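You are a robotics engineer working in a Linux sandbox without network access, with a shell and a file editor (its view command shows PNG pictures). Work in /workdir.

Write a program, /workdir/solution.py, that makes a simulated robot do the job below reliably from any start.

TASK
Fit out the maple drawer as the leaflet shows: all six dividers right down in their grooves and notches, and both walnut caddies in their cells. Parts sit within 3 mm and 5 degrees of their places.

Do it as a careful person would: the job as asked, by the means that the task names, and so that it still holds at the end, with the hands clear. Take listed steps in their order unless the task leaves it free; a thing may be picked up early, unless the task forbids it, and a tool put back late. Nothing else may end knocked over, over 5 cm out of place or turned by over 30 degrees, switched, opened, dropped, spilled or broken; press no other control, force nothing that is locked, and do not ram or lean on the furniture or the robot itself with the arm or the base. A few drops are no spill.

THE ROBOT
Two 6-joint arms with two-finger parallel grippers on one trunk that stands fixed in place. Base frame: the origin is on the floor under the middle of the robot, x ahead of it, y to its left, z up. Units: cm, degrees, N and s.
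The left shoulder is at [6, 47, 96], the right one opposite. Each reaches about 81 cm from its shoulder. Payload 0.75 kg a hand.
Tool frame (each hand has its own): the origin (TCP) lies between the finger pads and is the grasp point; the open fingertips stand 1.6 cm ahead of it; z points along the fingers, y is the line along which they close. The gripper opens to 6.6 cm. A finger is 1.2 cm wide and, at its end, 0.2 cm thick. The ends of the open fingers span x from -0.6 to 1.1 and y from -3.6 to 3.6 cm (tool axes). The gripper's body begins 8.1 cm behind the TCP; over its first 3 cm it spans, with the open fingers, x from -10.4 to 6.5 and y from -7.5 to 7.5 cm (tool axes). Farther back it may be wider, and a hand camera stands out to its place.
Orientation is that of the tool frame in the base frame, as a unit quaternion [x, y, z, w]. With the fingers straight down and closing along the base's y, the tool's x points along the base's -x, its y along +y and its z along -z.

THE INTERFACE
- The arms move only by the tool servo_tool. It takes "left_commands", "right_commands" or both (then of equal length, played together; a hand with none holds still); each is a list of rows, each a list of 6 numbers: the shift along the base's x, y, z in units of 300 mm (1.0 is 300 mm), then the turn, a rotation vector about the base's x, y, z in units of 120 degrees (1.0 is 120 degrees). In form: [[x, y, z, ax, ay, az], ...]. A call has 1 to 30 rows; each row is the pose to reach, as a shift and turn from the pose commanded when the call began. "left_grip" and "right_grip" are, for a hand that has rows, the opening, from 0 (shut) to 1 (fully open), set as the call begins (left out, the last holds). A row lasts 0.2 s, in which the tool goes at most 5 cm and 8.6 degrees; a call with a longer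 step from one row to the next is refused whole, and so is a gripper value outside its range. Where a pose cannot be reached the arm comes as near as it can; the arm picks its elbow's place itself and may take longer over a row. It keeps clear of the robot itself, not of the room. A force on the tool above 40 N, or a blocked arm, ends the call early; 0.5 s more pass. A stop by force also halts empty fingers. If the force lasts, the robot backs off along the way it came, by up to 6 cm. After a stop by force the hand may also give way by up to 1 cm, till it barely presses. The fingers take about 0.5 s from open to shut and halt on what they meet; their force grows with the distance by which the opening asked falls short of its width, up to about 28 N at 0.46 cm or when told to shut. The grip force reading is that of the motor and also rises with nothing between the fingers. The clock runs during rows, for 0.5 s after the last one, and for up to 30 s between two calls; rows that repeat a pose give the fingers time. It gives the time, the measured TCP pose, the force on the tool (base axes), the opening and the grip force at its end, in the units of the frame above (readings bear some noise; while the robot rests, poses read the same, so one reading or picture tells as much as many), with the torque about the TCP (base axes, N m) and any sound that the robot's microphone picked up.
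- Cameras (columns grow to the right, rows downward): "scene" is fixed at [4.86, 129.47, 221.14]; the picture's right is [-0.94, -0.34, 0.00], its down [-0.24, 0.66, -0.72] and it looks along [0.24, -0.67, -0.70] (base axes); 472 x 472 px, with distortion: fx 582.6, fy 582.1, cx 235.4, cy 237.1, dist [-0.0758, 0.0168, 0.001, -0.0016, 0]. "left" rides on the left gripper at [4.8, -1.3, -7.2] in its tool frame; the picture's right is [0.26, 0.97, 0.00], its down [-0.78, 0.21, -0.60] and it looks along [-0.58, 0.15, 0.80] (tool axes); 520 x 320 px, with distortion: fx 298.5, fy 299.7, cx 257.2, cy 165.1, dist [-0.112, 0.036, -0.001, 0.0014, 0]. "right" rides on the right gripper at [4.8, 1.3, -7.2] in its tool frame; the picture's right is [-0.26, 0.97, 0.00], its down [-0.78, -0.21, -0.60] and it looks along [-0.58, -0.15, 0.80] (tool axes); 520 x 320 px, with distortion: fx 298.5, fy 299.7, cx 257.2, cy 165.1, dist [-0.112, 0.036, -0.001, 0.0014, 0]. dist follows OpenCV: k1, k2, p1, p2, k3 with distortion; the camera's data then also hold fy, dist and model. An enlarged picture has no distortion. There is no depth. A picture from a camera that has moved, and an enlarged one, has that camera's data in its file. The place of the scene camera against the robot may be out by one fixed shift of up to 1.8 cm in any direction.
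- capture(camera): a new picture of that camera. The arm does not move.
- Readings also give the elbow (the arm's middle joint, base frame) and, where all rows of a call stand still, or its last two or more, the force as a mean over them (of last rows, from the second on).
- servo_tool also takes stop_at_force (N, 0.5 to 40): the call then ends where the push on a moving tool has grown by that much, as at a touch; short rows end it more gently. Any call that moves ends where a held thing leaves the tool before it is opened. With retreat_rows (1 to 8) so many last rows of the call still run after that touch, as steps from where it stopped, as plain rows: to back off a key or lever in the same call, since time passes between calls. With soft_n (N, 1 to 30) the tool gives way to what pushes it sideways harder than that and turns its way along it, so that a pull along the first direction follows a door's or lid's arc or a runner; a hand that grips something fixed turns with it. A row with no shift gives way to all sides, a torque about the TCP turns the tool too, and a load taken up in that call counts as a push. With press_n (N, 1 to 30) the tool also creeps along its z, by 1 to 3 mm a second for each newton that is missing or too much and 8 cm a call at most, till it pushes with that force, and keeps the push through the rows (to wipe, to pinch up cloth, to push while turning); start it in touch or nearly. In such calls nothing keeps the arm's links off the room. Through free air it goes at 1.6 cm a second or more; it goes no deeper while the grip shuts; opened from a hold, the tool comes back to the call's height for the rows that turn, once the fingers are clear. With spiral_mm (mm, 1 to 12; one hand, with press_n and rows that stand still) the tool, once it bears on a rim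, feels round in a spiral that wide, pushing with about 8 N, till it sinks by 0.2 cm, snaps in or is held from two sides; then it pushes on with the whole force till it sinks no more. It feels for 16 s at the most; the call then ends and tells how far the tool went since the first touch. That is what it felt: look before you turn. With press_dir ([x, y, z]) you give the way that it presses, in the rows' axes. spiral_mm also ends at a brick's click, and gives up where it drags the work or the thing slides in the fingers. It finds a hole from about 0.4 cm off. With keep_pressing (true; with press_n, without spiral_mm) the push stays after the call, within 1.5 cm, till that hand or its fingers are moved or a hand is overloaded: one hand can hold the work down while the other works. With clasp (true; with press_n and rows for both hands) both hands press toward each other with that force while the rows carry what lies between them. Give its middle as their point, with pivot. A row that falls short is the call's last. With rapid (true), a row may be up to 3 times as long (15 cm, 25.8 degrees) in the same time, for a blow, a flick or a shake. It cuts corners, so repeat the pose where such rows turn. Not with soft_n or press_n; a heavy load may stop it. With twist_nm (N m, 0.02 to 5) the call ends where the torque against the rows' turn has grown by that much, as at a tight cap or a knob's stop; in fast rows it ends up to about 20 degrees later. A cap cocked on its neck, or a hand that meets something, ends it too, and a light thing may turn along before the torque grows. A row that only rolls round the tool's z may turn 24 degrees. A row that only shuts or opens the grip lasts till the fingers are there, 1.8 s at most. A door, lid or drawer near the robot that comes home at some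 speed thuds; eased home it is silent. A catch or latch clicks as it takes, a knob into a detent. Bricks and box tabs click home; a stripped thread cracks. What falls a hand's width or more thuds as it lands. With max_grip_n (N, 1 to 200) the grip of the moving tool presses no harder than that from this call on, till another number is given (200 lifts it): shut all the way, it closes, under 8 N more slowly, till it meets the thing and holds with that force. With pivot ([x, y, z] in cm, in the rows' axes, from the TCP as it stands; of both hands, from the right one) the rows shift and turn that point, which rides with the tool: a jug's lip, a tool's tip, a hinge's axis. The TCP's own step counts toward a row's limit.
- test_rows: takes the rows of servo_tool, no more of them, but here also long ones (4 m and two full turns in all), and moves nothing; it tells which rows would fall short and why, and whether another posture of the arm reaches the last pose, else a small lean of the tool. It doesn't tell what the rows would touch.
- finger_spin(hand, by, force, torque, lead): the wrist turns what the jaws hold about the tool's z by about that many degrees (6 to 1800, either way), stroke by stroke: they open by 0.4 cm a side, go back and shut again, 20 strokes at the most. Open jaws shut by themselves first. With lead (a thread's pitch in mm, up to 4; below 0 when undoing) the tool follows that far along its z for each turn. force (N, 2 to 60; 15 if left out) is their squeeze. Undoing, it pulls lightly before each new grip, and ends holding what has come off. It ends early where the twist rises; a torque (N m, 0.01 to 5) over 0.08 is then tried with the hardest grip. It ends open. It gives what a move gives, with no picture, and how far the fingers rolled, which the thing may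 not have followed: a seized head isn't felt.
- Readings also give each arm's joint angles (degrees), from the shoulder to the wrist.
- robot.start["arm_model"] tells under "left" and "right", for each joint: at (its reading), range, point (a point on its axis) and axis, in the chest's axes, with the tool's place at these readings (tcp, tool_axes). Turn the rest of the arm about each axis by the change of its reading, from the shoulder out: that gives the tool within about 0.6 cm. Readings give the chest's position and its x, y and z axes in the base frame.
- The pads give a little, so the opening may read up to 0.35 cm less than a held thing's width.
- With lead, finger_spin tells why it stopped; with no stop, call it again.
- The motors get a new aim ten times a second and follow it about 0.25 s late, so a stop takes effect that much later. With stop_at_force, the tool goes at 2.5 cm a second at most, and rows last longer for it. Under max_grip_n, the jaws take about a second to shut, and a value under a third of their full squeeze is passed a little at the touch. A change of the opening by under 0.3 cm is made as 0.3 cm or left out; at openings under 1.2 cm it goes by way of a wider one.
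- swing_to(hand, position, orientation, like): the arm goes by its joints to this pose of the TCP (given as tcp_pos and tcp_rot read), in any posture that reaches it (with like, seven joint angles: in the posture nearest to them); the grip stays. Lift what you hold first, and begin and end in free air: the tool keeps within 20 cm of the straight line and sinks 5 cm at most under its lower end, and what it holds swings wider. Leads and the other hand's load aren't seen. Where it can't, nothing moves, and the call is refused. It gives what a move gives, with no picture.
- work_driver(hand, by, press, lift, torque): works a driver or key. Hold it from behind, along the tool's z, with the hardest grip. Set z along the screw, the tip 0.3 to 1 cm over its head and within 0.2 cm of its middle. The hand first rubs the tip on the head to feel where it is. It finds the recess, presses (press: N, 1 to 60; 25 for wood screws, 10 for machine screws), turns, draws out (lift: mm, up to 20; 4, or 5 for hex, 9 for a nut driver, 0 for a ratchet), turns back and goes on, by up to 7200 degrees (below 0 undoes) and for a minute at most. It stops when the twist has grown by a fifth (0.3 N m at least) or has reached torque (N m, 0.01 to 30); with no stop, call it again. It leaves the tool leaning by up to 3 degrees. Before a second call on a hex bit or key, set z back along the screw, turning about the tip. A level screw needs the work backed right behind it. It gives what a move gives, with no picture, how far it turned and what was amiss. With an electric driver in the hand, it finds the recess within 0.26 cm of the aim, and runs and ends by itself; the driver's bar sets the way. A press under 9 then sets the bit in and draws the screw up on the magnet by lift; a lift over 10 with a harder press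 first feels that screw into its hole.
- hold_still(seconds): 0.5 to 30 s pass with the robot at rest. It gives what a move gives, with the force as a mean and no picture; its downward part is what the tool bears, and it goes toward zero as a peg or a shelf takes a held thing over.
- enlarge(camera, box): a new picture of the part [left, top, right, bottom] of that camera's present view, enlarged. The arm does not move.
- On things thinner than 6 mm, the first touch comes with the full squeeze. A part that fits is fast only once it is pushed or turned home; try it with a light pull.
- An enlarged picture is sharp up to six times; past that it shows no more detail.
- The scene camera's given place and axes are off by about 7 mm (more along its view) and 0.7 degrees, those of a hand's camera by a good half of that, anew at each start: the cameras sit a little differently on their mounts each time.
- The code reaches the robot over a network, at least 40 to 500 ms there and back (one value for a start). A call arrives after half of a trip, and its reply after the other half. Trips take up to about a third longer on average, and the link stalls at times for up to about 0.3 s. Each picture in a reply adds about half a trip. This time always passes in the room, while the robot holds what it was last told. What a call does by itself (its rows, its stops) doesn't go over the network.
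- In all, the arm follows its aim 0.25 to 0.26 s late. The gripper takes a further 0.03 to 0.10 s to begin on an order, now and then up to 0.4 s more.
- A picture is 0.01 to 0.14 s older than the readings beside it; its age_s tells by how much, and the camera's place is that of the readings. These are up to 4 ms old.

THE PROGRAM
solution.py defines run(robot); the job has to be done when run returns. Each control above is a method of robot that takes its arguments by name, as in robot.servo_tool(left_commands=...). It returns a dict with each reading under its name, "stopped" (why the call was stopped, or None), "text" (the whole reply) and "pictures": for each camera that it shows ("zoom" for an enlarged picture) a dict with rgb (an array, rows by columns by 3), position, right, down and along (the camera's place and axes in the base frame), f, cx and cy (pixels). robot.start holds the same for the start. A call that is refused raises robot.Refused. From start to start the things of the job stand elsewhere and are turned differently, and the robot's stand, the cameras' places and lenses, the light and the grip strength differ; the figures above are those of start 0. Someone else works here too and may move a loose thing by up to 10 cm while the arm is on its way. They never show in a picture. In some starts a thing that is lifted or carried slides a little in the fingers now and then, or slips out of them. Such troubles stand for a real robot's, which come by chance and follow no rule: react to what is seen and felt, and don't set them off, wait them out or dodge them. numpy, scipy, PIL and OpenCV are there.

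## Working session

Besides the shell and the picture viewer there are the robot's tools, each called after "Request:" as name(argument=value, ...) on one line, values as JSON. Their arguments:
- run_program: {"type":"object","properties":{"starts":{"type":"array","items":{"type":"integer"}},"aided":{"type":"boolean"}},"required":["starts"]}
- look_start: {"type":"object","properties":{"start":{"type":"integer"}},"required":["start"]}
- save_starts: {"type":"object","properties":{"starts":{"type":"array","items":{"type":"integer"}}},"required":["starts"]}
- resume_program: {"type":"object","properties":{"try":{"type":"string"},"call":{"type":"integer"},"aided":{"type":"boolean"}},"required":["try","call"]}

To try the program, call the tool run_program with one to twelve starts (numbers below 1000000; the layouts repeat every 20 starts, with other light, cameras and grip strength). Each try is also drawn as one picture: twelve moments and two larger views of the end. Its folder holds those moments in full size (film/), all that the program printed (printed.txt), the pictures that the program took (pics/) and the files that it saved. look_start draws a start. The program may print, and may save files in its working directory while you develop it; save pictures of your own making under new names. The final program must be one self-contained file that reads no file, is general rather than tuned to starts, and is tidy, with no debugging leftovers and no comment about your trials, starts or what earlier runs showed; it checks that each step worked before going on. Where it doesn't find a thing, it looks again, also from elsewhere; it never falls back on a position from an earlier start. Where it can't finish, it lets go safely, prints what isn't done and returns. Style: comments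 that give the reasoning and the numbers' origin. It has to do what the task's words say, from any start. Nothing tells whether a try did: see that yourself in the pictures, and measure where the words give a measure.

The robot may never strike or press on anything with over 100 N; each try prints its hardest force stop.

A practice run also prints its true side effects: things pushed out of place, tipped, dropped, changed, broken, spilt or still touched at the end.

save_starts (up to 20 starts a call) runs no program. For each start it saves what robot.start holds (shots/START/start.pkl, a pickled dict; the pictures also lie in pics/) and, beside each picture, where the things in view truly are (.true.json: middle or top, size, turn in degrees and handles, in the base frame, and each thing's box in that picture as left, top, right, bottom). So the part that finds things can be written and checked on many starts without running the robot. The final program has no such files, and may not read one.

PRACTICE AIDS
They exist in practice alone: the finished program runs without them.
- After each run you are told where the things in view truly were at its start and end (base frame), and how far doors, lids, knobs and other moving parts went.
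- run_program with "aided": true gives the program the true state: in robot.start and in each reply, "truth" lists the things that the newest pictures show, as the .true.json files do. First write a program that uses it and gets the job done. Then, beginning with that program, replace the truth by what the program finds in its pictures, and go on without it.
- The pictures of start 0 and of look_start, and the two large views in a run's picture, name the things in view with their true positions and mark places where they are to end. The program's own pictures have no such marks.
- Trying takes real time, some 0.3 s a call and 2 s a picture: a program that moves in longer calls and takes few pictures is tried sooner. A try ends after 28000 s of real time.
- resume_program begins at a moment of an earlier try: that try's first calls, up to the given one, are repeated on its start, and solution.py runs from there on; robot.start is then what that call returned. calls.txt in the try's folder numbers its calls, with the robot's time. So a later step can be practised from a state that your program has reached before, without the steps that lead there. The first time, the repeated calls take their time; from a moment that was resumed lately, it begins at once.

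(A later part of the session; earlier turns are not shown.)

```bash
cd /workdir; grep -v '^  look' runs/013_start32/printed.txt | cut -c1-165 | head -260
```

```text
kit True [51.22 -2.42 75.09 -0.   -0.    0.01]
   colour 278.94171674805006 [58.8  39.08 74.78 -1.63 -3.53 54.77]
   edges True [58.37 39.08 75.12 -0.19  0.01 56.49]
   colour 170.5235666106833 [46.78 44.09 74.04  2.29  4.98 29.82]
   edges True [ 47.1   43.67  74.88 -10.33   1.61  29.6 ]
checkpoint 0 at call 54
two-notch divider cost 12.9 left [-8.69  0.    4.26] [6.1 0.  0.6] 54
   opening 0.53 [ 1.83 -0.82  1.11 -0.11 -0.06  0.14]
@   -5.5-16.5 -1.7  0.0 | s -2.1 y  2.6  2.0 d -1.3-10.4 -> s -1.9 y  2.5  2.6 d -1.5-10.3 lean 40.5 [-8.65  4.27] [57.4, -1.6, 84.7] -90.0 2 [81.7, 87.6]
@   -5.5-16.5 -1.7  0.0 | s -2.2 y  1.4  2.4 d -6.8-16.9 -> s -2.3 y  1.0  2.0 d -6.0-16.8 lean 40.3 [-8.65  4.33] [57.4, -1.6, 85.3] -90.0 2 [82.2, 88.3]
@    5.5 -5.5 -1.7  0.0 | s -1.7 y  0.9  1.8 d  4.8 -6.4 -> s -1.7 y  0.7  4.2 d  4.0 -5.1 lean 40.7 [-8.69  4.3 ] [57.3, -1.6, 84.2] -91.0 2 [81.2, 87.2]
@    5.5 -5.5  0.9  0.0 | s  0.1 y  1.3  3.9 d  2.9 -7.7 ->  lean 40.7 [-8.69  4.3 ] 
@    5.5 -5.5  1.0 -1.0 | s  0.6 y  1.6  0.0 d  7.9 -4.3 ->  lean 40.7 [-8.69  4.3 ] 
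@    6.0  7.0  1.0 -1.0 | s  1.2 y  0.6 -0.7 d  7.2  8.8 -> s  0.6 y  0.3 -0.4 d  9.4  3.2 lean 39.3 [-8.64  4.35] [57.6, -1.4, 83.5] -90.0 1 [80.7, 86.3]
@   17.0 17.0  0.6  0.0 | s  0.8 y -0.2  0.7 d 18.5 18.8 -> s  0.8 y -0.2 -0.1 d 18.6 18.6 lean 39.3 [-8.64  4.35] [57.6, -1.4, 82.3] -90.0 1 [79.7, 84.8]
@   43.0 43.0  0.0  0.0 | s  0.7 y  0.5  0.3 d 44.5 45.4 -> s  1.2 y  0.7 -0.0 d 43.7 45.4 lean 39.4 [-8.6   4.29] [57.5, -1.4, 79.6] -90.0 1 [77.0, 82.2]
@   59.5 59.5  0.0  0.0 | s -0.3 y -0.4 -0.2 d 57.8 57.1 -> s -0.3 y -0.4 -0.2 d 57.8 57.1 lean 39.4 [-8.6  4.3] [57.6, -1.5, 78.3] -90.0 0 [75.8, 80.9]
   left at [ 0.13 -0.16  0.32  0.01 -0.09 -0.04]
checkpoint 1 at call 99
four-notch divider cost 1.3 left [-1.87  0.    4.14] [-4.1  0.   0.6] 99
   opening 0.53 [-0.95  0.21  1.15 -0.01  0.16  0.02]
@   -5.5-16.5 -1.7  0.0 | s -0.5 y  2.1  2.9 d -4.5-14.0 -> s -0.1 y  2.1  3.2 d -5.3-14.2 lean 20.1 [-2.05  4.19] [47.1, -1.4, 85.1] -90.0 2 [82.1, 88.1]
@   -5.5-16.5 -1.7  0.0 | s -1.2 y  2.1  0.6 d -5.3-15.6 -> s -1.3 y  2.2  1.1 d -5.0-15.7 lean 20.0 [-2.06  4.2 ] [47.2, -1.5, 85.1] -90.0 2 [82.1, 88.1]
@   -5.5-16.5 -1.7  0.0 | s -0.3 y  0.2 -1.1 d -3.6-13.2 -> s -0.3 y  0.0 -0.9 d -3.6-13.3 lean 20.0 [-2.06  4.2 ] [47.4, -1.5, 84.9] -90.0 2 [81.9, 87.9]
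@    5.5 -5.5 -1.7  0.0 | s -1.7 y -0.4  0.2 d  6.6 -3.3 -> s -1.2 y -0.3  0.2 d  5.6 -3.1 lean 20.2 [-2.03  4.15] [47.4, -1.6, 83.9] -90.0 2 [81.0, 86.9]
@    5.5 -5.5  0.9  0.0 | s -0.8 y -0.6  1.3 d  7.4 -2.9 ->  lean 20.2 [-2.03  4.15] 
@    5.5 -5.5  1.9 -0.8 | s  0.7 y  0.4 -0.1 d  8.6 -1.8 ->  lean 20.2 [-2.03  4.15] 
@    6.0  7.0  1.9 -0.8 | s  1.3 y -0.1 -0.2 d  5.3  6.2 -> s  1.1 y -0.4 -0.2 d  6.5  5.1 lean 19.8 [-2.02  4.17] [47.4, -1.4, 83.5] -90.0 1 [80.9, 86.1]
@   17.0 17.0  1.5  0.0 | s  1.1 y -0.3  0.3 d 18.5 19.5 -> s  1.1 y  0.1  0.4 d 17.9 19.8 lean 20.0 [-2.04  4.15] [47.4, -1.4, 82.2] -90.0 0 [79.6, 84.8]
@   43.0 43.0  0.0  0.0 | s  0.9 y -0.5 -0.2 d 44.5 45.3 -> s  0.8 y -0.4  0.1 d 44.0 46.0 lean 20.2 [-2.06  4.15] [47.4, -1.4, 79.6] -90.0 0 [77.0, 82.1]
@   59.5 59.5  0.0  0.0 | s -0.5 y -0.6  0.7 d 57.3 57.3 -> s -0.5 y -0.6  0.7 d 57.3 57.3 lean 20.3 [-2.05  4.15] [47.4, -1.6, 78.3] -90.0 0 [75.8, 80.8]
   left at [ 0.28 -0.21  0.2   0.03 -0.19 -0.12]
checkpoint 2 at call 146
cross divider cost 7.1 right [-6.42  0.    4.23] [0.  5.1 0.6] 146
   opening 0.51 [-0.41  0.68 -0.38  0.15  0.1   0.14]
@   -5.5-16.5 -1.7  0.0 | s -0.8 y  1.0  0.8 d -3.2-13.5 -> s -0.8 y  0.9  1.1 d -3.3-13.1 lean 34.8 [-6.48  4.15] [51.5, 3.6, 84.9] 0.0 2 [81.9, 87.9]
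@    5.5 -5.5 -1.7  0.0 | s -2.1 y  0.6  1.0 d  6.8 -3.8 -> s -1.9 y  0.6  1.5 d  6.8 -3.7 lean 34.8 [-6.46  4.16] [51.6, 3.5, 83.9] 0.0 2 [80.9, 87.0]
@    5.5 -5.5  0.9  0.0 | s -0.8 y  0.6  1.1 d  8.1 -3.2 ->  lean 34.8 [-6.46  4.16] 
@    5.5 -5.5  1.9 -0.7 | s  0.5 y  0.2 -0.6 d  5.8 -5.6 ->  lean 34.8 [-6.46  4.16] 
@    6.0  7.0  1.9 -0.7 | s  0.7 y -0.0 -0.5 d  5.4  5.8 -> s  0.6 y  0.0 -0.3 d  5.5  6.1 lean 34.9 [-6.47  4.17] [51.5, 3.6, 83.5] 0.0 0 [81.0, 86.0]
@   17.0 17.0  1.5  0.0 | s  0.7 y  0.1  0.2 d 17.5 17.5 -> s  0.7 y  0.0  0.0 d 17.3 17.6 lean 34.9 [-6.47  4.16] [51.5, 3.6, 82.3] 0.0 0 [79.8, 84.9]
@   43.0 43.0  0.0  0.0 | s  0.3 y  0.4  0.1 d 45.8 46.2 -> s -0.1 y  0.4  0.0 d 45.6 46.1 lean 34.9 [-6.51  4.14] [51.5, 3.6, 79.5] 0.0 0 [77.0, 82.0]
@   59.5 59.5  0.0  0.0 | s -1.5 y  0.1 -0.1 d 58.2 57.7 -> s -1.5 y  0.1 -0.1 d 58.2 57.7 lean 35.0 [-6.6   4.17] [51.5, 3.6, 78.3] 0.0 0 [75.8, 80.8]
   left at [ 0.97  0.26  0.4  -0.28 -0.15  0.16]
checkpoint 3 at call 188
cross divider cost 0.6 right [-0.36  0.    4.1 ] [ 0.  -5.1  0.6] 188
   opening 0.51 [-0.43 -0.56 -0.56 -0.23  0.09  0.09]
@   -5.5-16.5 -1.7  0.0 | s -2.2 y -0.4 -0.2 d -4.1-15.2 -> s -1.5 y -0.5 -0.3 d -1.4 -7.9 lean 15.8 [-0.41  4.45] [51.6, -6.5, 84.5] 0.0 2 [81.7, 87.4]
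@    5.5 -5.5 -1.7  0.0 | s -2.9 y  0.2 -0.7 d  7.8 -3.3 -> s -3.0 y  0.3 -0.7 d  7.8 -3.5 lean 15.8 [-0.42  4.45] [51.7, -6.6, 83.9] 0.0 3 [80.7, 87.0]
@    5.5 -5.5  0.9  0.0 | s -0.8 y -0.2 -0.2 d  6.5 -5.1 ->  lean 15.8 [-0.42  4.45] 
@    5.5 -5.5  1.9  0.1 | s  0.4 y  0.9  1.4 d  8.5 -3.8 ->  lean 15.8 [-0.42  4.45] 
@    5.5 -5.5  1.9 -0.7 | s  0.9 y  1.3  2.3 d  5.9 -5.5 ->  lean 15.8 [-0.42  4.45] 
@    5.5 -5.5  1.9 -1.7 | s  0.9 y  0.8 -0.9 d  5.4 -5.2 ->  lean 15.8 [-0.42  4.45] 
@    6.0  7.0  1.9 -1.7 | s  1.7 y  0.1 -1.5 d  3.5  4.2 -> s  0.5 y  0.1 -1.5 d  8.2 -0.1 lean 13.8 [-0.37  4.48] [51.4, -6.5, 83.7] 1.0 2 [80.8, 86.6]
@    5.5 -5.5  0.9  0.0 | s  0.8 y  0.9  1.3 d  6.6 -4.5 ->  lean 13.8 [-0.37  4.48] 
@    5.5 -5.5  0.9 -0.8 | s  0.6 y  0.6 -0.8 d  5.1 -5.8 ->  lean 13.8 [-0.37  4.48] 
@    6.0  7.0  0.9 -0.8 | s  1.0 y  1.2  0.3 d  6.2  8.2 -> s  0.5 y  1.1  0.6 d  8.3  6.5 lean 12.9 [-0.35  4.5 ] [51.4, -6.6, 83.4] 0.0 1 [80.8, 85.9]
@   17.0 17.0  0.5  0.0 | s -0.5 y  0.6 -0.0 d 17.3 17.1 -> s -0.6 y  0.5  0.2 d 17.0 17.0 lean 12.9 [-0.36  4.48] [51.6, -6.6, 82.3] 0.0 1 [79.8, 84.9]
@   43.0 43.0  0.0  0.0 | s  0.3 y  0.3  0.9 d 43.0 43.8 -> s  0.4 y  0.4  0.7 d 42.8 43.9 lean 13.0 [-0.36  4.48] [51.5, -6.6, 79.8] 0.0 1 [77.2, 82.3]
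@   59.5 59.5  0.0  0.0 | s -0.5 y -0.1  0.3 d 56.2 57.2 -> s -0.5 y -0.1  0.3 d 56.2 57.2 lean 13.3 [-0.38  4.46] [51.6, -6.6, 78.4] 0.0 1 [75.9, 80.9]
   left at [ 0.38  0.42  0.63 -0.23 -0.11  0.18]
checkpoint 4 at call 235
short divider cost 11.0 right [-1.14  0.    3.83] [-8.2  0.   0.6] 235
   opening 0.51 [ 0.96  0.23  0.26  0.03 -0.19  0.05]
   stand 0.7 [-1.78 -0.63  5.36 -0.34  0.3   0.02]
   stand -0.15 [-0.2   0.98  0.18  0.13  0.05 -0.06]
   left at [-0.37  0.72 -0.09 -0.54  0.76  0.17]
short divider cost 0.8 left [1.13 0.   4.14] [-7.6 10.2  0.6] 261
   opening 0.51 [-1.31 -0.35 -1.1   0.06  0.36 -0.2 ]
@   -5.5 -5.5 -1.7  0.0 | s -1.9 y  0.3  0.3 d -6.5 -6.8 -> s -1.9 y  0.3  0.2 d -6.7 -7.0 lean 16.2 [1.21 4.19] [44.1, 8.7, 84.8] 0.0 1 [82.2, 87.3]
@    5.0  5.0 -1.7  0.0 | s -3.4 y  1.3  1.6 d  3.7  3.2 -> s -3.4 y  1.3  1.6 d  3.7  3.2 lean 16.2 [1.2  4.19] [44.3, 8.6, 83.7] 0.0 1 [81.2, 86.3]
@   -5.5 -5.5 -1.7  0.0 | s -3.0 y  0.5  0.6 d -5.7 -5.7 -> s -3.2 y  0.3  0.3 d -5.7 -5.9 lean 16.1 [1.19 4.17] [44.2, 8.7, 84.7] 0.0 1 [82.1, 87.2]
@    5.0  5.0 -1.7  0.0 | s -2.7 y -0.5 -0.5 d  4.4  4.3 -> s -2.7 y -0.4 -0.6 d  4.8  4.7 lean 16.1 [1.19 4.21] [44.1, 8.7, 83.6] 0.0 1 [81.1, 86.1]
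@    5.0  5.0  0.9  0.0 | s  0.1 y -0.8 -0.9 d  4.6  4.7 ->  lean 16.1 [1.19 4.21] 
@   17.0 17.0  0.5  0.0 | s  0.5 y -0.7 -0.8 d 17.0 17.2 -> s  0.7 y -0.6 -0.7 d 16.5 17.0 lean 16.3 [1.2  4.18] [43.9, 8.8, 82.4] 0.0 0 [79.9, 84.9]
@   43.0 43.0  1.0  0.0 | s  0.2 y  0.1  0.4 d 42.6 42.5 -> s -0.1 y  0.1  0.5 d 42.3 42.2 lean 16.3 [1.18 4.15] [43.9, 8.7, 79.8] 0.0 1 [77.3, 82.3]
@   59.5 59.5  0.0  0.0 | s  0.1 y -0.2  0.3 d 56.8 57.6 -> s  0.1 y -0.2  0.3 d 56.8 57.6 lean 16.9 [1.22 4.17] [43.9, 8.7, 78.3] 0.0 1 [75.8, 80.8]
   left at [ 0.32 -0.23  0.53  0.28  0.31 -0.19]
checkpoint 5 at call 305
short divider cost 1.7 right [0.4 0.  4. ] [ -7.6 -10.2   0.6] 305
   opening 0.48 [-0.91 -0.15  0.51 -0.21  0.11  0.07]
@   -5.5 -5.5 -1.7  0.0 | s -1.0 y  1.0  0.9 d -5.2 -5.1 -> s -0.8 y  1.1  1.1 d -5.3 -5.0 lean 0.0 [0.34 4.4 ] [44.0, -11.8, 84.6] 0.0 1 [82.1, 87.2]
@    5.0  5.0 -1.7  0.0 | s -2.3 y  0.9  1.0 d  3.0  2.9 -> s -2.3 y  0.9  1.1 d  3.2  3.1 lean 0.0 [0.34 4.42] [44.1, -11.7, 83.8] 0.0 1 [81.3, 86.3]
@    5.0  5.0  0.9  0.0 | s -2.1 y  0.2  0.7 d  5.3  5.0 ->  lean 0.0 [0.34 4.42] 
@    5.0  5.0  1.9 -0.4 | s  0.5 y  0.3  0.1 d  6.2  6.4 ->  lean 0.0 [0.34 4.42] 
@   17.0 17.0  1.5  0.0 | s  0.6 y  0.5  0.5 d 16.3 16.2 -> s  0.5 y  0.6  0.5 d 16.3 16.2 lean 0.0 [0.33 4.43] [43.9, -11.7, 82.5] 0.0 1 [80.0, 85.0]
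@   43.0 43.0  1.0  0.0 | s -1.0 y -0.1 -0.1 d 35.6 35.2 -> s -0.9 y  0.2  0.1 d 35.7 34.6 lean -0.3 [0.36 4.4 ] [44.0, -11.6, 80.6] 0.0 1 [78.0, 83.2]
@   27.0 27.0  1.0  0.0 | s  0.7 y  0.3  0.4 d 27.4 27.5 -> s  0.2 y  0.6  0.4 d 27.8 27.6 lean -0.5 [0.34 4.42] [43.9, -11.7, 81.5] 0.0 0 [79.0, 84.0]
@   27.0 27.0  0.9  0.0 | s -0.9 y  0.2 -0.0 d 26.4 25.9 ->  lean -0.5 [0.34 4.42] 
@   27.0 27.0  1.9  0.0 | s  0.3 y  0.4  0.6 d 26.7 26.6 ->  lean -0.5 [0.34 4.42] 
@   43.0 43.0  1.9  0.0 | s -0.6 y  0.2 -0.1 d 38.2 37.5 -> s -1.1 y  0.3 -0.1 d 38.7 36.2 lean -1.5 [0.36 4.37] [43.9, -11.6, 80.4] 0.0 2 [77.7, 83.0]
@   27.0 27.0  1.9  0.0 | s  0.4 y  0.5  0.7 d 27.5 27.3 -> s  0.5 y  0.4  0.7 d 27.9 27.6 lean -1.6 [0.37 4.41] [43.9, -11.7, 81.3] 0.0 1 [78.8, 83.9]
@   27.0 27.0  0.9  0.0 | s  0.1 y  0.2  0.3 d 26.1 26.0 ->  lean -1.6 [0.37 4.41] 
@   43.0 43.0  0.9  0.0 | s -0.5 y  0.4  0.4 d 41.8 41.8 -> s -0.6 y  0.3  0.3 d 41.3 41.6 lean -1.4 [0.35 4.37] [44.0, -11.7, 80.0] 0.0 1 [77.5, 82.5]
@   59.5 59.5  0.0  0.0 | s -0.7 y -0.0 -0.4 d 58.0 58.0 -> s -0.7 y -0.0 -0.4 d 58.0 58.0 lean -1.5 [0.36 4.36] [44.0, -11.6, 78.3] 0.0 1 [75.8, 80.8]
   left at [ 1.41 -3.46 -0.07 -3.82 -0.29  0.76]
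short divider cost 0.0 right [0.4 0.  4. ] [ -7.6 -10.2   0.6] 359
   opening 0.53 [-0.35  0.42 -0.87  0.02 -0.01 -0.13]
@   -5.5 -5.5 -1.7  0.0 | s -2.5 y -0.5 -1.0 d -6.3 -6.9 -> s -2.7 y -0.7 -1.0 d -0.7 -1.9 lean -4.6 [0.51 4.41] [44.2, -11.6, 84.3] 0.0 1 [81.6, 86.9]
@    5.0  5.0 -1.7  0.0 | s -4.4 y -0.7 -0.3 d  4.2  3.9 -> s -4.4 y -0.9 -0.4 d  4.1  3.9 lean -4.5 [0.5 4.4] [44.3, -11.6, 83.7] 0.0 1 [81.2, 86.3]
@   -5.5 -5.5 -1.7  0.0 | s -3.5 y -0.3 -0.4 d -5.8 -6.1 -> s -3.5 y -0.3 -0.2 d -5.6 -5.8 lean -4.4 [0.49 4.43] [44.3, -11.6, 84.7] 0.0 1 [82.2, 87.3]
@   -5.5 -5.5 -1.7  0.0 | s -1.8 y  1.1  1.2 d -5.3 -5.0 -> s -1.8 y  1.1  1.2 d -5.3 -5.2 lean -4.5 [0.5  4.42] [44.1, -11.8, 84.7] 0.0 1 [82.1, 87.2]
@    5.0  5.0 -1.7  0.0 | s -3.2 y -0.2 -0.3 d  5.1  4.7 -> s -3.0 y -0.2 -0.2 d  4.9  5.1 lean -4.2 [0.51 4.43] [44.2, -11.6, 83.7] 0.0 1 [81.1, 86.2]
@    5.0  5.0  0.9  0.0 | s -2.8 y  0.3  0.8 d  4.8  4.0 ->  lean -4.2 [0.51 4.43] 
@    5.0  5.0  1.9 -0.5 | s  0.1 y  0.6  0.1 d  6.5  6.1 ->  lean -4.2 [0.51 4.43] 
@   17.0 17.0  1.5  0.0 | s  0.8 y  0.5  0.7 d 17.8 17.9 -> s  0.7 y  0.6  0.8 d 17.9 17.7 lean -4.4 [0.51 4.43] [43.9, -11.7, 82.4] 0.0 1 [79.8, 85.0]
@   43.0 43.0  1.0  0.0 | s -0.2 y  0.4  0.2 d 36.2 35.9 -> s -0.5 y  0.5  0.3 d 36.4 35.5 lean -4.7 [0.5  4.42] [43.9, -11.7, 80.6] 0.0 1 [78.0, 83.1]
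@   27.0 27.0  1.0  0.0 | s  0.3 y  0.4  1.0 d 27.5 27.5 -> s  0.6 y  0.7  1.3 d 27.7 28.2 lean -4.4 [0.51 4.46] [43.9, -11.7, 81.4] 0.0 1 [78.8, 83.9]
@   27.0 27.0  0.9  0.0 | s  0.1 y  0.7  0.9 d 27.7 27.6 ->  lean -4.4 [0.51 4.46] 
@   43.0 43.0  0.9  0.0 | s  0.9 y  0.7  0.7 d 43.4 43.7 -> s  0.7 y  0.7  0.6 d 43.4 43.3 lean -4.7 [0.51 4.44] [43.9, -11.7, 79.8] 0.0 1 [77.3, 82.4]
@   59.5 59.5  0.0  0.0 | s  1.0 y  0.2  0.2 d 57.0 58.3 -> s  1.0 y  0.2  0.2 d 57.0 58.3 lean -4.0 [0.49 4.38] [43.9, -11.7, 78.3] 0.0 0 [75.8, 80.9]
   left at [-0.91  0.6   0.76 -0.31  1.35 -0.35]
checkpoint 6 at call 414
caddy cost 9.4 left [-1.13  0.    4.46] [-4.1  5.1  5.6] 414
   opening 0.69 [-0.55 -0.61 -0.92 -0.21  0.    0.  ]
   stand 0.7 [-1.81  0.09  4.12  0.16  0.3   0.02]
   stand -0.15 [ 1.   -0.19 -1.17 -0.27  0.13  0.12]
   left at [ 1.33 -1.72 -0.18  0.35  0.49  0.05]
caddy cost 2.3 right [-0.33  0.    4.83] [  9.35 -10.35   0.6 ] 443
   opening 0.69 [-2.01  0.33 -3.63 -0.15  0.23  0.06]
The right arm stopped: stopped in row 5 (right hand): the held thing left the tool; the commanded pose is now the measured one
Looking again: the caddy is not in the fingers.
   colour 283.9686482722951 [  49.14    2.65   78.77   11.47  -12.89 -104.09]
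   edges False [  48.93    2.07   79.46    8.28  -15.73 -104.99]
   colour 439.8199678119122 [48.57  2.33 79.32 -4.56 -8.77 77.26]
   edges True [47.78  2.18 80.24 -0.34  0.5  77.12]
caddy cost 2.7 right [0.33 0.   4.83] [  9.35 -10.35   0.6 ] 466
   opening 0.69 [ 0.7  -1.12 -0.1  -0.03  0.2  -0.17]
@   -5.5 -5.5 -0.7  0.0 | s  0.2 y -0.8 -1.0 d -5.9 -5.8 -> s  0.2 y -0.7 -0.9 d -5.2 -5.6 lean 35.4 [0.26 4.83] [60.9, -11.8, 85.0] 90.0 1 [82.1, 87.9]
@    4.2  4.2 -0.7  0.0 | s -0.9 y -0.8 -0.9 d  2.7  2.7 -> s -0.4 y -0.9 -0.9 d  2.6  3.1 lean 34.8 [0.25 4.85] [60.8, -11.8, 84.1] 90.0 1 [81.2, 87.1]
@    4.2  4.2  1.9  0.0 | s  1.1 y -1.2 -1.3 d  2.7  2.6 ->  lean 34.8 [0.25 4.85] 
@   17.0 17.0  1.5  0.0 | s  0.3 y  0.2 -0.0 d 18.1 17.9 -> s -0.4 y  0.6  0.5 d 18.3 17.7 lean 35.2 [0.29 4.85] [60.8, -11.7, 82.6] 90.0 1 [79.8, 85.5]
@   43.0 43.0  0.0  0.0 | s -0.8 y  0.9  0.8 d 43.3 43.1 -> s -1.1 y  0.8  0.6 d 43.2 42.9 lean 35.3 [0.3  4.83] [60.8, -11.7, 80.1] 90.0 1 [77.3, 83.0]
   centre [ 1.48 -1.09  0.  ]
   centre [-1.7  -0.39  0.  ]
   centre [-0.03  0.03  0.  ]
@   59.5 59.5  0.0  0.0 | s  1.6 y  1.6  1.3 d 58.7 58.8 -> s  1.6 y  1.6  1.3 d 58.7 58.8 lean 35.2 [0.29 4.92] [61.0, -11.6, 78.7] 90.0 1 [75.8, 81.5]
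   left at [ 1.46  2.61 -0.6  -0.17 -0.13  0.42]
caddy cost 2.3 right [0.35 0.   4.8 ] [  9.35 -10.35   0.6 ] 512
   opening 0.69 [ 0.36 -0.12  0.75  0.01 -0.27  0.04]
@   -5.5 -5.5 -0.7  0.0 | s -1.4 y  1.3  1.0 d -3.1 -3.1 -> s -1.6 y  1.9  1.5 d -3.2 -3.7 lean 30.2 [0.38 4.76] [60.7, -11.6, 84.6] 90.0 1 [81.7, 87.5]
@   -5.5 -5.5 -0.7  0.0 | s -0.6 y -1.9 -1.7 d -4.7 -4.9 -> s -0.9 y -1.9 -1.8 d -4.4 -4.8 lean 30.5 [0.39 4.78] [60.8, -12.0, 84.8] 90.0 1 [81.8, 87.7]
@   -5.5 -5.5 -0.7  0.0 | s -2.0 y -1.7 -1.7 d -2.9 -3.2 -> s -1.7 y -1.8 -1.9 d -3.3 -3.6 lean 30.4 [0.37 4.74] [60.7, -12.0, 84.6] 90.0 1 [81.7, 87.5]
@    4.2  4.2 -0.7  0.0 | s -1.1 y  0.8  0.7 d  3.8  3.8 -> s -1.4 y  0.9  0.8 d  4.2  3.9 lean 30.7 [0.38 4.77] [60.8, -11.8, 83.9] 90.0 1 [81.0, 86.8]
@    4.2  4.2  1.9  0.0 | s  1.7 y  1.1  1.2 d  2.0  2.1 ->  lean 30.7 [0.38 4.77] 
@   17.0 17.0  1.5  0.0 | s  0.6 y  0.7  0.7 d 17.0 16.9 -> s  0.3 y  0.5  0.5 d 17.8 17.5 lean 30.9 [0.38 4.83] [60.9, -11.7, 82.6] 90.0 1 [79.7, 85.5]
@   43.0 43.0  0.0  0.0 | s -0.4 y  0.7  0.7 d 40.7 40.6 -> s -0.6 y  0.9  0.9 d 40.6 41.3 lean 30.2 [0.45 4.86] [60.8, -11.7, 80.3] 90.0 1 [77.4, 83.2]
   centre [-0.13  0.25  0.  ]
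@   59.5 59.5  0.0  0.0 | s -0.2 y  1.9  1.8 d 57.0 55.7 -> s -0.2 y  1.9  1.8 d 57.0 55.7 lean 31.7 [0.39 4.84] [61.0, -11.7, 78.7] 90.0 1 [75.8, 81.6]
@   61.0 61.0  0.0  0.0 | s  0.8 y  3.0  2.9 d 57.1 56.5 -> s  0.8 y  3.0  2.9 d 57.1 56.5 lean 32.9 [0.34 4.87] [61.0, -11.6, 78.7] 90.0 1 [75.8, 81.6]
   left at [0.99 3.91 0.05 1.09 0.78 0.01]
caddy cost 2.3 right [0.33 0.   4.83] [  9.35 -10.35   0.6 ] 563
   opening 0.69 [ 1.14  0.07  1.11 -0.07 -0.06  0.12]
@   -5.5 -5.5 -0.7  0.0 | s -1.2 y -0.9 -0.8 d -5.1 -5.3 -> s -1.4 y -1.0 -0.8 d -4.0 -4.1 lean 35.0 [0.44 5.04] [60.7, -11.8, 84.9] 90.0 0 [82.1, 87.7]
@    4.2  4.2 -0.7  0.0 | s -0.8 y -0.6 -0.7 d  5.5  5.6 -> s -0.5 y -0.4 -0.4 d  4.5  4.8 lean 34.7 [0.43 4.95] [60.8, -11.8, 84.0] 90.0 1 [81.1, 86.8]
@    4.2  4.2  1.9  0.0 | s  1.4 y -1.7 -1.8 d  3.6  3.5 ->  lean 34.7 [0.43 4.95] 
@    4.2  4.2  1.9  1.0 | s  2.2 y -0.5  0.5 d  2.8  2.9 ->  lean 34.7 [0.43 4.95] 
@   17.0 17.0  1.5  0.0 | s  0.2 y  0.8  0.6 d 16.7 16.5 -> s -0.8 y  0.9  0.6 d 16.7 15.5 lean 35.8 [0.43 4.91] [60.8, -11.7, 82.8] 90.0 1 [79.9, 85.7]
@   43.0 43.0  0.0  0.0 | s  0.6 y  0.1 -0.1 d 42.6 42.8 -> s  0.3 y -0.2 -0.3 d 43.0 43.1 lean 35.9 [0.45 4.94] [60.9, -11.8, 80.1] 90.0 1 [77.2, 83.0]
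   centre [-1.57  0.61  0.  ]
   centre [ 0.59 -0.22  0.  ]
@   59.5 59.5  0.0  0.0 | s -0.3 y -0.5 -0.5 d 58.1 56.5 -> s -0.3 y -0.5 -0.5 d 58.1 56.5 lean 37.6 [0.39 5.02] [61.0, -11.7, 78.8] 90.0 1 [75.9, 81.7]
   left at [ 1.11  2.09 -0.18  0.17  0.85 -0.27]
caddy cost 2.2 right [0.33 0.   4.83] [  9.35 -10.35   0.6 ] 606
   opening 0.69 [ 1.41 -0.2   0.75 -0.04 -0.31  0.17]
@   -5.5 -5.5 -0.7  0.0 | s -2.1 y  1.0  1.1 d -9.6 -9.6 -> s -2.5 y  1.0  1.2 d -9.4 -9.6 lean 31.1 [0.6  5.33] [60.6, -11.7, 85.4] 90.0 0 [82.6, 88.3]
@    4.2  4.2 -0.7  0.0 | s -1.0 y -2.0 -2.1 d  8.5  8.3 -> s -1.2 y -2.0 -2.1 d  8.8  8.0 lean 31.7 [0.56 5.33] [60.8, -11.9, 83.6] 90.0 0 [80.8, 86.5]
@    4.2  4.2  1.9  0.0 | s  0.8 y -0.5 -0.4 d  5.9  5.8 ->  lean 31.7 [0.56 5.33] 
@    4.2  4.2  2.3  0.2 | s  1.4 y -0.6 -0.2 d  5.9  5.6 ->  lean 31.7 [0.56 5.33] 
@   17.0 17.0  1.9  0.0 | s  1.6 y  0.1  0.1 d 19.9 19.8 -> s  1.1 y  0.0  0.1 d 20.1 19.9 lean 31.9 [0.6  5.34] [61.0, -11.7, 82.5] 90.0 0 [79.7, 85.3]
@   43.0 43.0  0.0  0.0 | s -0.3 y  0.1  0.1 d 46.4 46.3 -> s -0.0 y  0.1  0.0 d 46.6 46.5 lean 31.9 [0.58 5.36] [60.9, -11.7, 79.8] 90.0 0 [77.0, 82.7]
   centre [-1.18 -1.31  0.  ]
   centre [ 0.66 -0.15  0.  ]
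@   59.5 59.5  0.0  0.0 | s  2.4 y  3.0  2.8 d 58.0 59.3 -> s  2.4 y  3.0  2.8 d 58.0 59.3 lean 31.2 [0.6  5.35] [61.0, -11.5, 78.7] 90.0 1 [75.8, 81.5]
   left at [ 2.01  3.15 -0.81 -0.04 -0.36 -0.04]
caddy cost 2.4 right [0.35 0.   4.8 ] [  9.35 -10.35   0.6 ] 649
   opening 0.69 [-0.37 -1.34 -2.16 -0.27  0.21 -0.06]
@   -5.5 -5.5 -0.7  0.0 | s -1.2 y -0.0  0.3 d -7.6 -7.6 -> s -1.9 y -0.2  0.1 d -6.9 -7.9 lean 30.3 [0.37 4.58] [60.7, -11.7, 85.2] 90.0 1 [82.3, 88.1]
@    4.2  4.2 -0.7  0.0 | s  0.7 y  0.6  0.3 d  4.6  4.9 -> s  1.0 y  0.5  0.1 d  5.3  5.6 lean 30.3 [0.35 4.64] [60.9, -11.7, 84.0] 91.0 1 [81.0, 86.9]
@    4.2  4.2  1.9  0.0 | s  2.8 y -0.6 -0.3 d  0.9  0.9 ->  lean 30.3 [0.35 4.64] 
@   17.0 17.0  1.5  0.0 | s  7.5 y  4.7  4.3 d  1.6  3.3 -> s  7.4 y  4.8  4.6 d  3.2  4.7 lean 30.5 [0.34 4.78] [61.5, -11.3, 84.3] 90.0 2 [81.4, 87.2]
@   -5.5 -5.5 -0.7  0.0 | s -1.0 y  0.4  0.4 d -2.6 -2.9 -> s -0.6 y  0.4  0.4 d -5.6 -4.3 lean 28.9 [0.43 4.56] [60.8, -11.7, 85.0] 90.0 2 [82.1, 87.9]
@    4.2  4.2 -0.7  0.0 | s -0.6 y -1.0 -1.1 d  5.7  5.4 -> s -1.8 y -0.6 -0.6 d  6.6  4.6 lean 30.6 [0.4  4.59] [60.8, -11.8, 83.9] 91.0 1 [81.0, 86.7]
@    4.2  4.2  1.9  0.0 | s  0.2 y  2.0  1.6 d  7.4  7.4 ->  lean 30.6 [0.4  4.59] 
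@    4.2  4.2  2.9 -1.0 | s -0.6 y  0.9  0.0 d  8.5  8.1 ->  lean 30.6 [0.4  4.59] 
@    4.2  4.2  3.9 -1.0 | s  0.1 y  0.4 -0.5 d  6.3  5.9 ->  lean 30.6 [0.4  4.59] 
@   -5.5 -5.5 -0.7  0.0 | s -0.8 y -0.8 -0.9 d -3.3 -3.3 -> s  0.6 y -1.3 -1.3 d -4.4 -2.4 lean 28.5 [0.43 4.57] [60.8, -11.8, 84.8] 90.0 2 [81.9, 87.8]
@    4.2  4.2 -0.7  0.0 | s -1.2 y -1.7 -1.6 d  3.9  3.6 -> s -2.1 y -1.6 -1.5 d  4.8  3.0 lean 30.1 [0.38 4.59] [60.8, -11.9, 84.1] 90.0 1 [81.2, 87.0]
@    4.2  4.2  1.9  0.0 | s  1.9 y  1.2  1.2 d  2.8  2.9 ->  lean 30.1 [0.38 4.59] 
The right arm stopped: stopped in row 6 (right hand): the force on the tool changed by as much as was asked; the commanded pose now lies on the row's line, as far al
@   17.0 17.0  1.5  0.0 | s  0.8 y  2.0  2.0 d  4.9  5.4 -> s  1.4 y  1.9  1.8 d  4.4  6.0 lean 29.0 [0.4  4.59] [60.9, -11.5, 84.0] 90.0 2 [81.1, 86.9]
@   -5.5 -5.5 -0.7  0.0 | s  0.7 y  0.8  0.7 d -6.5 -6.2 -> s  0.9 y  0.7  0.5 d -6.3 -6.3 lean 29.3 [0.37 4.6 ] [60.9, -11.6, 85.1] 91.0 1 [82.2, 88.0]
@    4.2  4.2 -0.7  0.0 | s -1.5 y -0.6 -0.6 d  8.5  8.2 -> s -1.6 y -0.7 -0.9 d  8.5  8.0 lean 29.4 [0.38 4.59] [60.7, -11.8, 83.7] 90.0 1 [80.8, 86.6]
@    4.2  4.2  1.9  0.0 | s  2.2 y -1.6 -1.6 d  3.4  3.2 ->  lean 29.4 [0.38 4.59] 
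@    4.2  4.2  1.9  1.0 | s  0.5 y -0.9  0.3 d  5.2  4.8 ->  lean 29.4 [0.38 4.59] 
@    4.2  4.2  2.6  0.8 | s  1.6 y  2.4  2.9 d  6.2  5.9 ->  lean 29.4 [0.38 4.59] 
@    4.2  4.2  2.6 -0.2 | s  1.7 y  0.8  0.4 d  4.4  4.4 ->  lean 29.4 [0.38 4.59] 
@   17.0 17.0  2.2  0.0 | s  2.9 y  2.2  2.2 d 12.0 12.5 -> s  1.8 y  2.2  2.3 d 12.8 12.0 lean 30.6 [0.38 4.61] [61.1, -11.5, 83.3] 90.0 1 [80.4, 86.2]
The right arm stopped: stopped in row 5 (right hand): the force on the tool changed by as much as was asked; the commanded pose now lies on the row's line, as far al
@   43.0 43.0  0.0  0.0 | s  1.6 y -0.1  0.1 d 14.3 13.7 -> s -0.2 y  0.0  0.2 d 14.4 12.0 lean 32.5 [0.4  4.55] [61.0, -11.7, 83.2] 90.0 2 [80.2, 86.2]
@   27.0 27.0  0.0  0.0 | s  2.5 y  1.5  1.7 d 14.7 15.5 -> s -1.1 y  2.7  3.0 d 13.2 10.0 lean 36.6 [0.45 4.26] [61.0, -11.6, 82.8] 90.0 2 [79.8, 85.7]
@   27.0 27.0  1.9  0.0 | s -0.9 y  3.3  3.2 d 27.4 27.3 ->  lean 36.6 [0.45 4.26] 
@   27.0 27.0  2.9 -1.0 | s -0.8 y  3.7  2.8 d 28.4 28.2 ->  lean 36.6 [0.45 4.26] 
@   27.0 27.0  3.9 -2.0 | s -1.2 y  3.7  1.8 d 28.8 28.2 ->  lean 36.6 [0.45 4.26] 
@   43.0 43.0  0.0  0.0 | s -1.1 y -0.0 -0.0 d 44.8 44.7 -> s -0.8 y  0.5  0.6 d 46.0 45.7 lean 36.8 [0.41 4.36] [60.9, -11.8, 79.8] 90.0 2 [76.9, 82.7]
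   centre [-0.99 -0.68  0.  ]
   centre [ 0.42 -0.27  0.  ]
@   59.5 59.5  0.0  0.0 | s  2.2 y  4.5  3.9 d 58.5 60.3 -> s  2.2 y  4.5  3.9 d 58.5 60.3 lean 35.7 [0.33 4.66] [60.9, -11.6, 78.7] 90.0 2 [75.8, 81.6]
   left at [-0.06  3.99 -1.63  2.15  0.61 -0.38]
caddy cost 2.3 right [0.35 0.   4.8 ] [  9.35 -10.35   0.6 ] 737
   opening 0.69 [ 0.74  0.3  -1.59  0.04  0.    0.02]
@   -5.5 -5.5 -0.7  0.0 | s -2.3 y  0.7  0.5 d -0.6 -1.0 -> s -2.2 y  0.2  0.0 d -0.2 -0.7 lean 29.0 [0.3  4.63] [60.6, -11.6, 84.5] 90.0 1 [81.7, 87.4]
@    4.2  4.2 -0.7  0.0 | s  0.1 y -0.8 -0.4 d  3.2  3.2 -> s -0.0 y -0.9 -0.5 d  3.6  3.6 lean 29.0 [0.31 4.67] [60.8, -11.6, 84.1] 90.0 1 [81.3, 87.0]
@    4.2  4.2  1.9  0.0 | s  1.7 y  1.4  1.3 d  4.0  3.9 ->  lean 29.0 [0.31 4.67] 
@   17.0 17.0  1.5  0.0 | s  3.3 y  2.3  2.3 d  3.9  4.7 -> s  3.3 y  2.0  2.2 d  4.8  5.0 lean 29.6 [0.28 4.73] [61.1, -11.4, 84.1] 90.0 0 [81.3, 86.9]
@   -5.5 -5.5 -0.7  0.0 | s -0.9 y -0.4 -0.6 d -5.2 -5.3 -> s -0.9 y -0.6 -0.7 d -5.8 -5.8 lean 29.4 [0.29 4.67] [60.7, -11.6, 85.1] 90.0 0 [82.3, 87.9]
@    4.2  4.2 -0.7  0.0 | s -0.7 y  0.9  0.8 d  7.4  7.4 -> s -1.6 y  1.7  1.6 d  8.1  7.1 lean 30.5 [0.28 4.69] [60.8, -11.5, 83.8] 90.0 0 [81.0, 86.6]
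@    4.2  4.2  1.9  0.0 | s  2.7 y  0.7  0.5 d  3.2  3.5 ->  lean 30.5 [0.28 4.69] 
@   17.0 17.0  1.5  0.0 | s  2.5 y  0.8  1.0 d  5.2  5.6 -> s  2.5 y  1.3  1.4 d  4.1  5.0 lean 30.1 [0.3  4.62] [61.0, -11.6, 84.0] 90.0 2 [81.1, 86.9]
@   -5.5 -5.5 -0.7  0.0 | s  0.7 y -0.0 -0.1 d -7.6 -7.3 -> s  1.1 y  0.1  0.1 d -6.5 -5.4 lean 29.4 [0.33 4.76] [60.9, -11.7, 85.2] 90.0 1 [82.3, 88.1]
@   -5.5 -5.5 -0.7  0.0 | s -1.4 y -0.0  0.2 d -6.7 -6.8 -> s -1.5 y -0.1  0.1 d -7.2 -7.4 lean 29.5 [0.33 4.71] [60.7, -11.7, 85.3] 90.0 0 [82.5, 88.1]
@    4.2  4.2 -0.7  0.0 | s -0.9 y -0.7 -0.5 d  5.0  4.9 -> s -1.2 y -0.6 -0.5 d  4.1  3.8 lean 29.6 [0.35 4.61] [60.8, -11.8, 84.1] 90.0 0 [81.2, 86.9]
@    4.2  4.2  1.9  0.0 | s  1.4 y -1.1 -0.9 d  3.8  3.5 ->  lean 29.6 [0.35 4.61] 
@   17.0 17.0  1.5  0.0 | s  2.2 y  2.9  2.7 d 11.6 12.0 -> s  2.0 y  2.8  2.6 d 11.8 12.0 lean 29.9 [0.35 4.62] [61.1, -11.5, 83.3] 90.0 1 [80.4, 86.2]
The right arm stopped: stopped in row 7 (right hand): the force on the tool changed by as much as was asked; the commanded pose now lies on the row's line, as far al
@   43.0 43.0  0.0  0.0 | s  2.9 y  1.4  1.7 d 12.8 13.5 -> s  2.6 y  1.4  1.6 d 12.4 12.8 lean 30.2 [0.35 4.57] [61.1, -11.6, 83.2] 90.0 1 [80.3, 86.1]
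@   27.0 27.0  0.0  0.0 | s  0.3 y -0.0  0.0 d 27.3 27.2 -> s -0.8 y  0.2  0.4 d 27.7 26.5 lean 31.4 [0.37 4.57] [60.9, -11.7, 81.7] 90.0 1 [78.8, 84.6]
@   27.0 27.0  1.9  0.0 | s  1.6 y  2.9  2.7 d 28.2 28.2 ->  lean 31.4 [0.37 4.57] 
@   27.0 27.0  1.9 -1.0 | s -0.2 y  1.3  0.2 d 29.1 28.8 ->  lean 31.4 [0.37 4.57] 
@   27.0 27.0  2.9 -1.1 | s  1.5 y  1.7  0.7 d 26.4 26.3 ->  lean 31.4 [0.37 4.57] 
@   43.0 43.0  2.9  0.0 | s  2.0 y  3.1  2.8 d 41.7 41.7 -> s  2.0 y  2.6  2.4 d 42.4 41.7 lean 32.2 [0.31 4.6 ] [61.1, -11.5, 80.3] 90.0 0 [77.4, 83.1]
   centre [1.95 1.36 0.  ]
   centre [ 0.24 -0.13  0.  ]
@   59.5 59.5  0.0  0.0 | s -0.6 y -1.0 -1.5 d 59.4 59.2 -> s -0.6 y -1.0 -1.5 d 59.4 59.2 lean 33.1 [0.29 4.75] [60.8, -11.7, 78.7] 91.0 1 [75.8, 81.5]
   left at [-0.87  0.25 -0.56 -0.07  0.26  0.13]
checkpoint 7 at call 813
caddy cost 10.2 left [0.31 0.   4.86] [ 9.35 10.35  0.6 ] 813
   opening 0.69 [ 2.7   0.53  0.94 -0.56 -0.27 -0.82]
The left arm stopped: stopped in row 8 (left hand): the held thing left the tool; the commanded pose is now the measured one
Looking again: the caddy is not in the fingers.
   colour 164.51428815378407 [ 60.1   30.7   75.59  12.74 -19.81  28.45]
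   edges False [ 61.1   30.45  75.86   0.63 -26.55  25.36]
   colour 165.3358579580949 [ 60.16  30.62  75.51   9.37 -18.48  25.44]
   edges True [59.82 29.53 75.68 -7.25 -5.06 22.6 ]
caddy cost 4.3 left [0.33 0.   4.83] [ 9.35 10.35  0.6 ] 837
   opening 0.69 [-0.85 -1.63 -0.3   0.01  0.32  0.14]
@   -5.5 -5.5 -0.7  0.0 | s -2.2 y  0.7  0.8 d -2.8 -3.0 -> s -2.6 y  0.2  0.5 d -2.5 -3.2 lean 34.5 [0.26 4.74] [60.7, 8.9, 84.7] 90.0 1 [81.8, 87.5]
@   -5.5 -5.5 -0.7  0.0 | s -2.8 y -2.2 -2.1 d -5.1 -5.1 -> s -3.1 y -2.0 -1.9 d -4.9 -5.2 lean 34.8 [0.26 4.74] [60.6, 8.7, 84.9] 90.0 0 [82.1, 87.7]
@   -5.5 -5.5 -0.7  0.0 | s -2.6 y -0.3 -0.4 d -3.7 -4.0 -> s -2.7 y -0.5 -0.5 d -3.2 -3.7 lean 34.9 [0.26 4.78] [60.6, 8.8, 84.8] 90.0 0 [81.9, 87.6]
@    4.2  4.2 -0.7  0.0 | s -0.6 y -0.1 -0.0 d  6.1  5.9 -> s -0.3 y -0.0 -0.0 d  5.7  6.0 lean 34.4 [0.27 4.76] [60.8, 8.8, 83.8] 90.0 0 [81.0, 86.6]
@    4.2  4.2  1.9  0.0 | s  1.7 y  0.4  0.3 d  3.2  3.2 ->  lean 34.4 [0.27 4.76] 
@   17.0 17.0  1.5  0.0 | s  1.6 y  1.1  0.9 d 16.3 16.0 -> s  1.2 y  0.9  0.7 d 16.3 15.6 lean 35.0 [0.25 4.75] [61.1, 8.9, 82.8] 90.0 1 [80.0, 85.7]
@   43.0 43.0  0.0  0.0 | s -0.4 y  0.0  0.3 d 43.3 43.1 -> s -0.2 y -0.2  0.0 d 45.7 46.2 lean 34.4 [0.29 5.01] [60.9, 8.9, 79.8] 90.0 2 [76.9, 82.7]
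   centre [ 1.29 -0.05  0.  ]
   centre [0.04 0.29 0.  ]
@   59.5 59.5  0.0  0.0 | s  0.2 y -1.1 -0.9 d 57.5 57.3 -> s  0.2 y -1.1 -0.9 d 57.5 57.3 lean 34.7 [0.26 5.02] [60.9, 8.8, 78.6] 90.0 1 [75.8, 81.5]
   left at [-0.12 -0.95  0.13  0.15  0.7  -0.05]
[[ 0.05 -0.08 -0.07  0.02  0.06 -0.01]
 [ 0.08 -0.    0.01 -0.11  0.28  0.01]]
[[-0.01 -0.04 -0.13 -0.05 -0.13  0.1 ]
```

```bash
cd /workdir; ls runs/013_start26 runs/013_start26/pics; cat dev/mont.py; python3 -c "
import cv2
a=cv2.imread('runs/013_start26/pics/'+sorted(__import__('os').listdir('runs/013_start26/pics'))[0].replace('.json','.png'))
print(a.shape)"
```

```text
runs/013_start26:
calls.txt
film
film.png
log.pkl
pics
printed.txt
solution.py
v001.jpg

runs/013_start26/pics:
000_left.json
000_left.png
000_right.json
000_right.png
000_scene.json
000_scene.png
006_zoom.json
006_zoom.png
007_zoom.json
007_zoom.png
import sys,numpy as np
from PIL import Image, ImageDraw
def montage(ims,cols,out,labels=None):
    ims=[Image.fromarray(i) if isinstance(i,np.ndarray) else i for i in ims]
    w=max(i.width for i in ims); h=max(i.height for i in ims)
    W=Image.new('RGB',(w*cols,h*((len(ims)+cols-1)//cols)))
    d=ImageDraw.Draw(W)
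    for k,i in enumerate(ims):
        W.paste(i,((k%cols)*w,(k//cols)*h))
        d.text(((k%cols)*w+3,(k//cols)*h+3),str(labels[k] if labels else k),fill=(255,255,0))
    W.save(out)
if __name__=='__main__':
    montage([Image.open(f) for f in sys.argv[3:]],int(sys.argv[1]),sys.argv[2],[f.split('/')[-1] for f in sys.argv[3:]])
(320, 520, 3)
```

View /workdir/runs/013_start31/v161.jpg

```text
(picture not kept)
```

View /workdir/runs/013_start31/v162.jpg

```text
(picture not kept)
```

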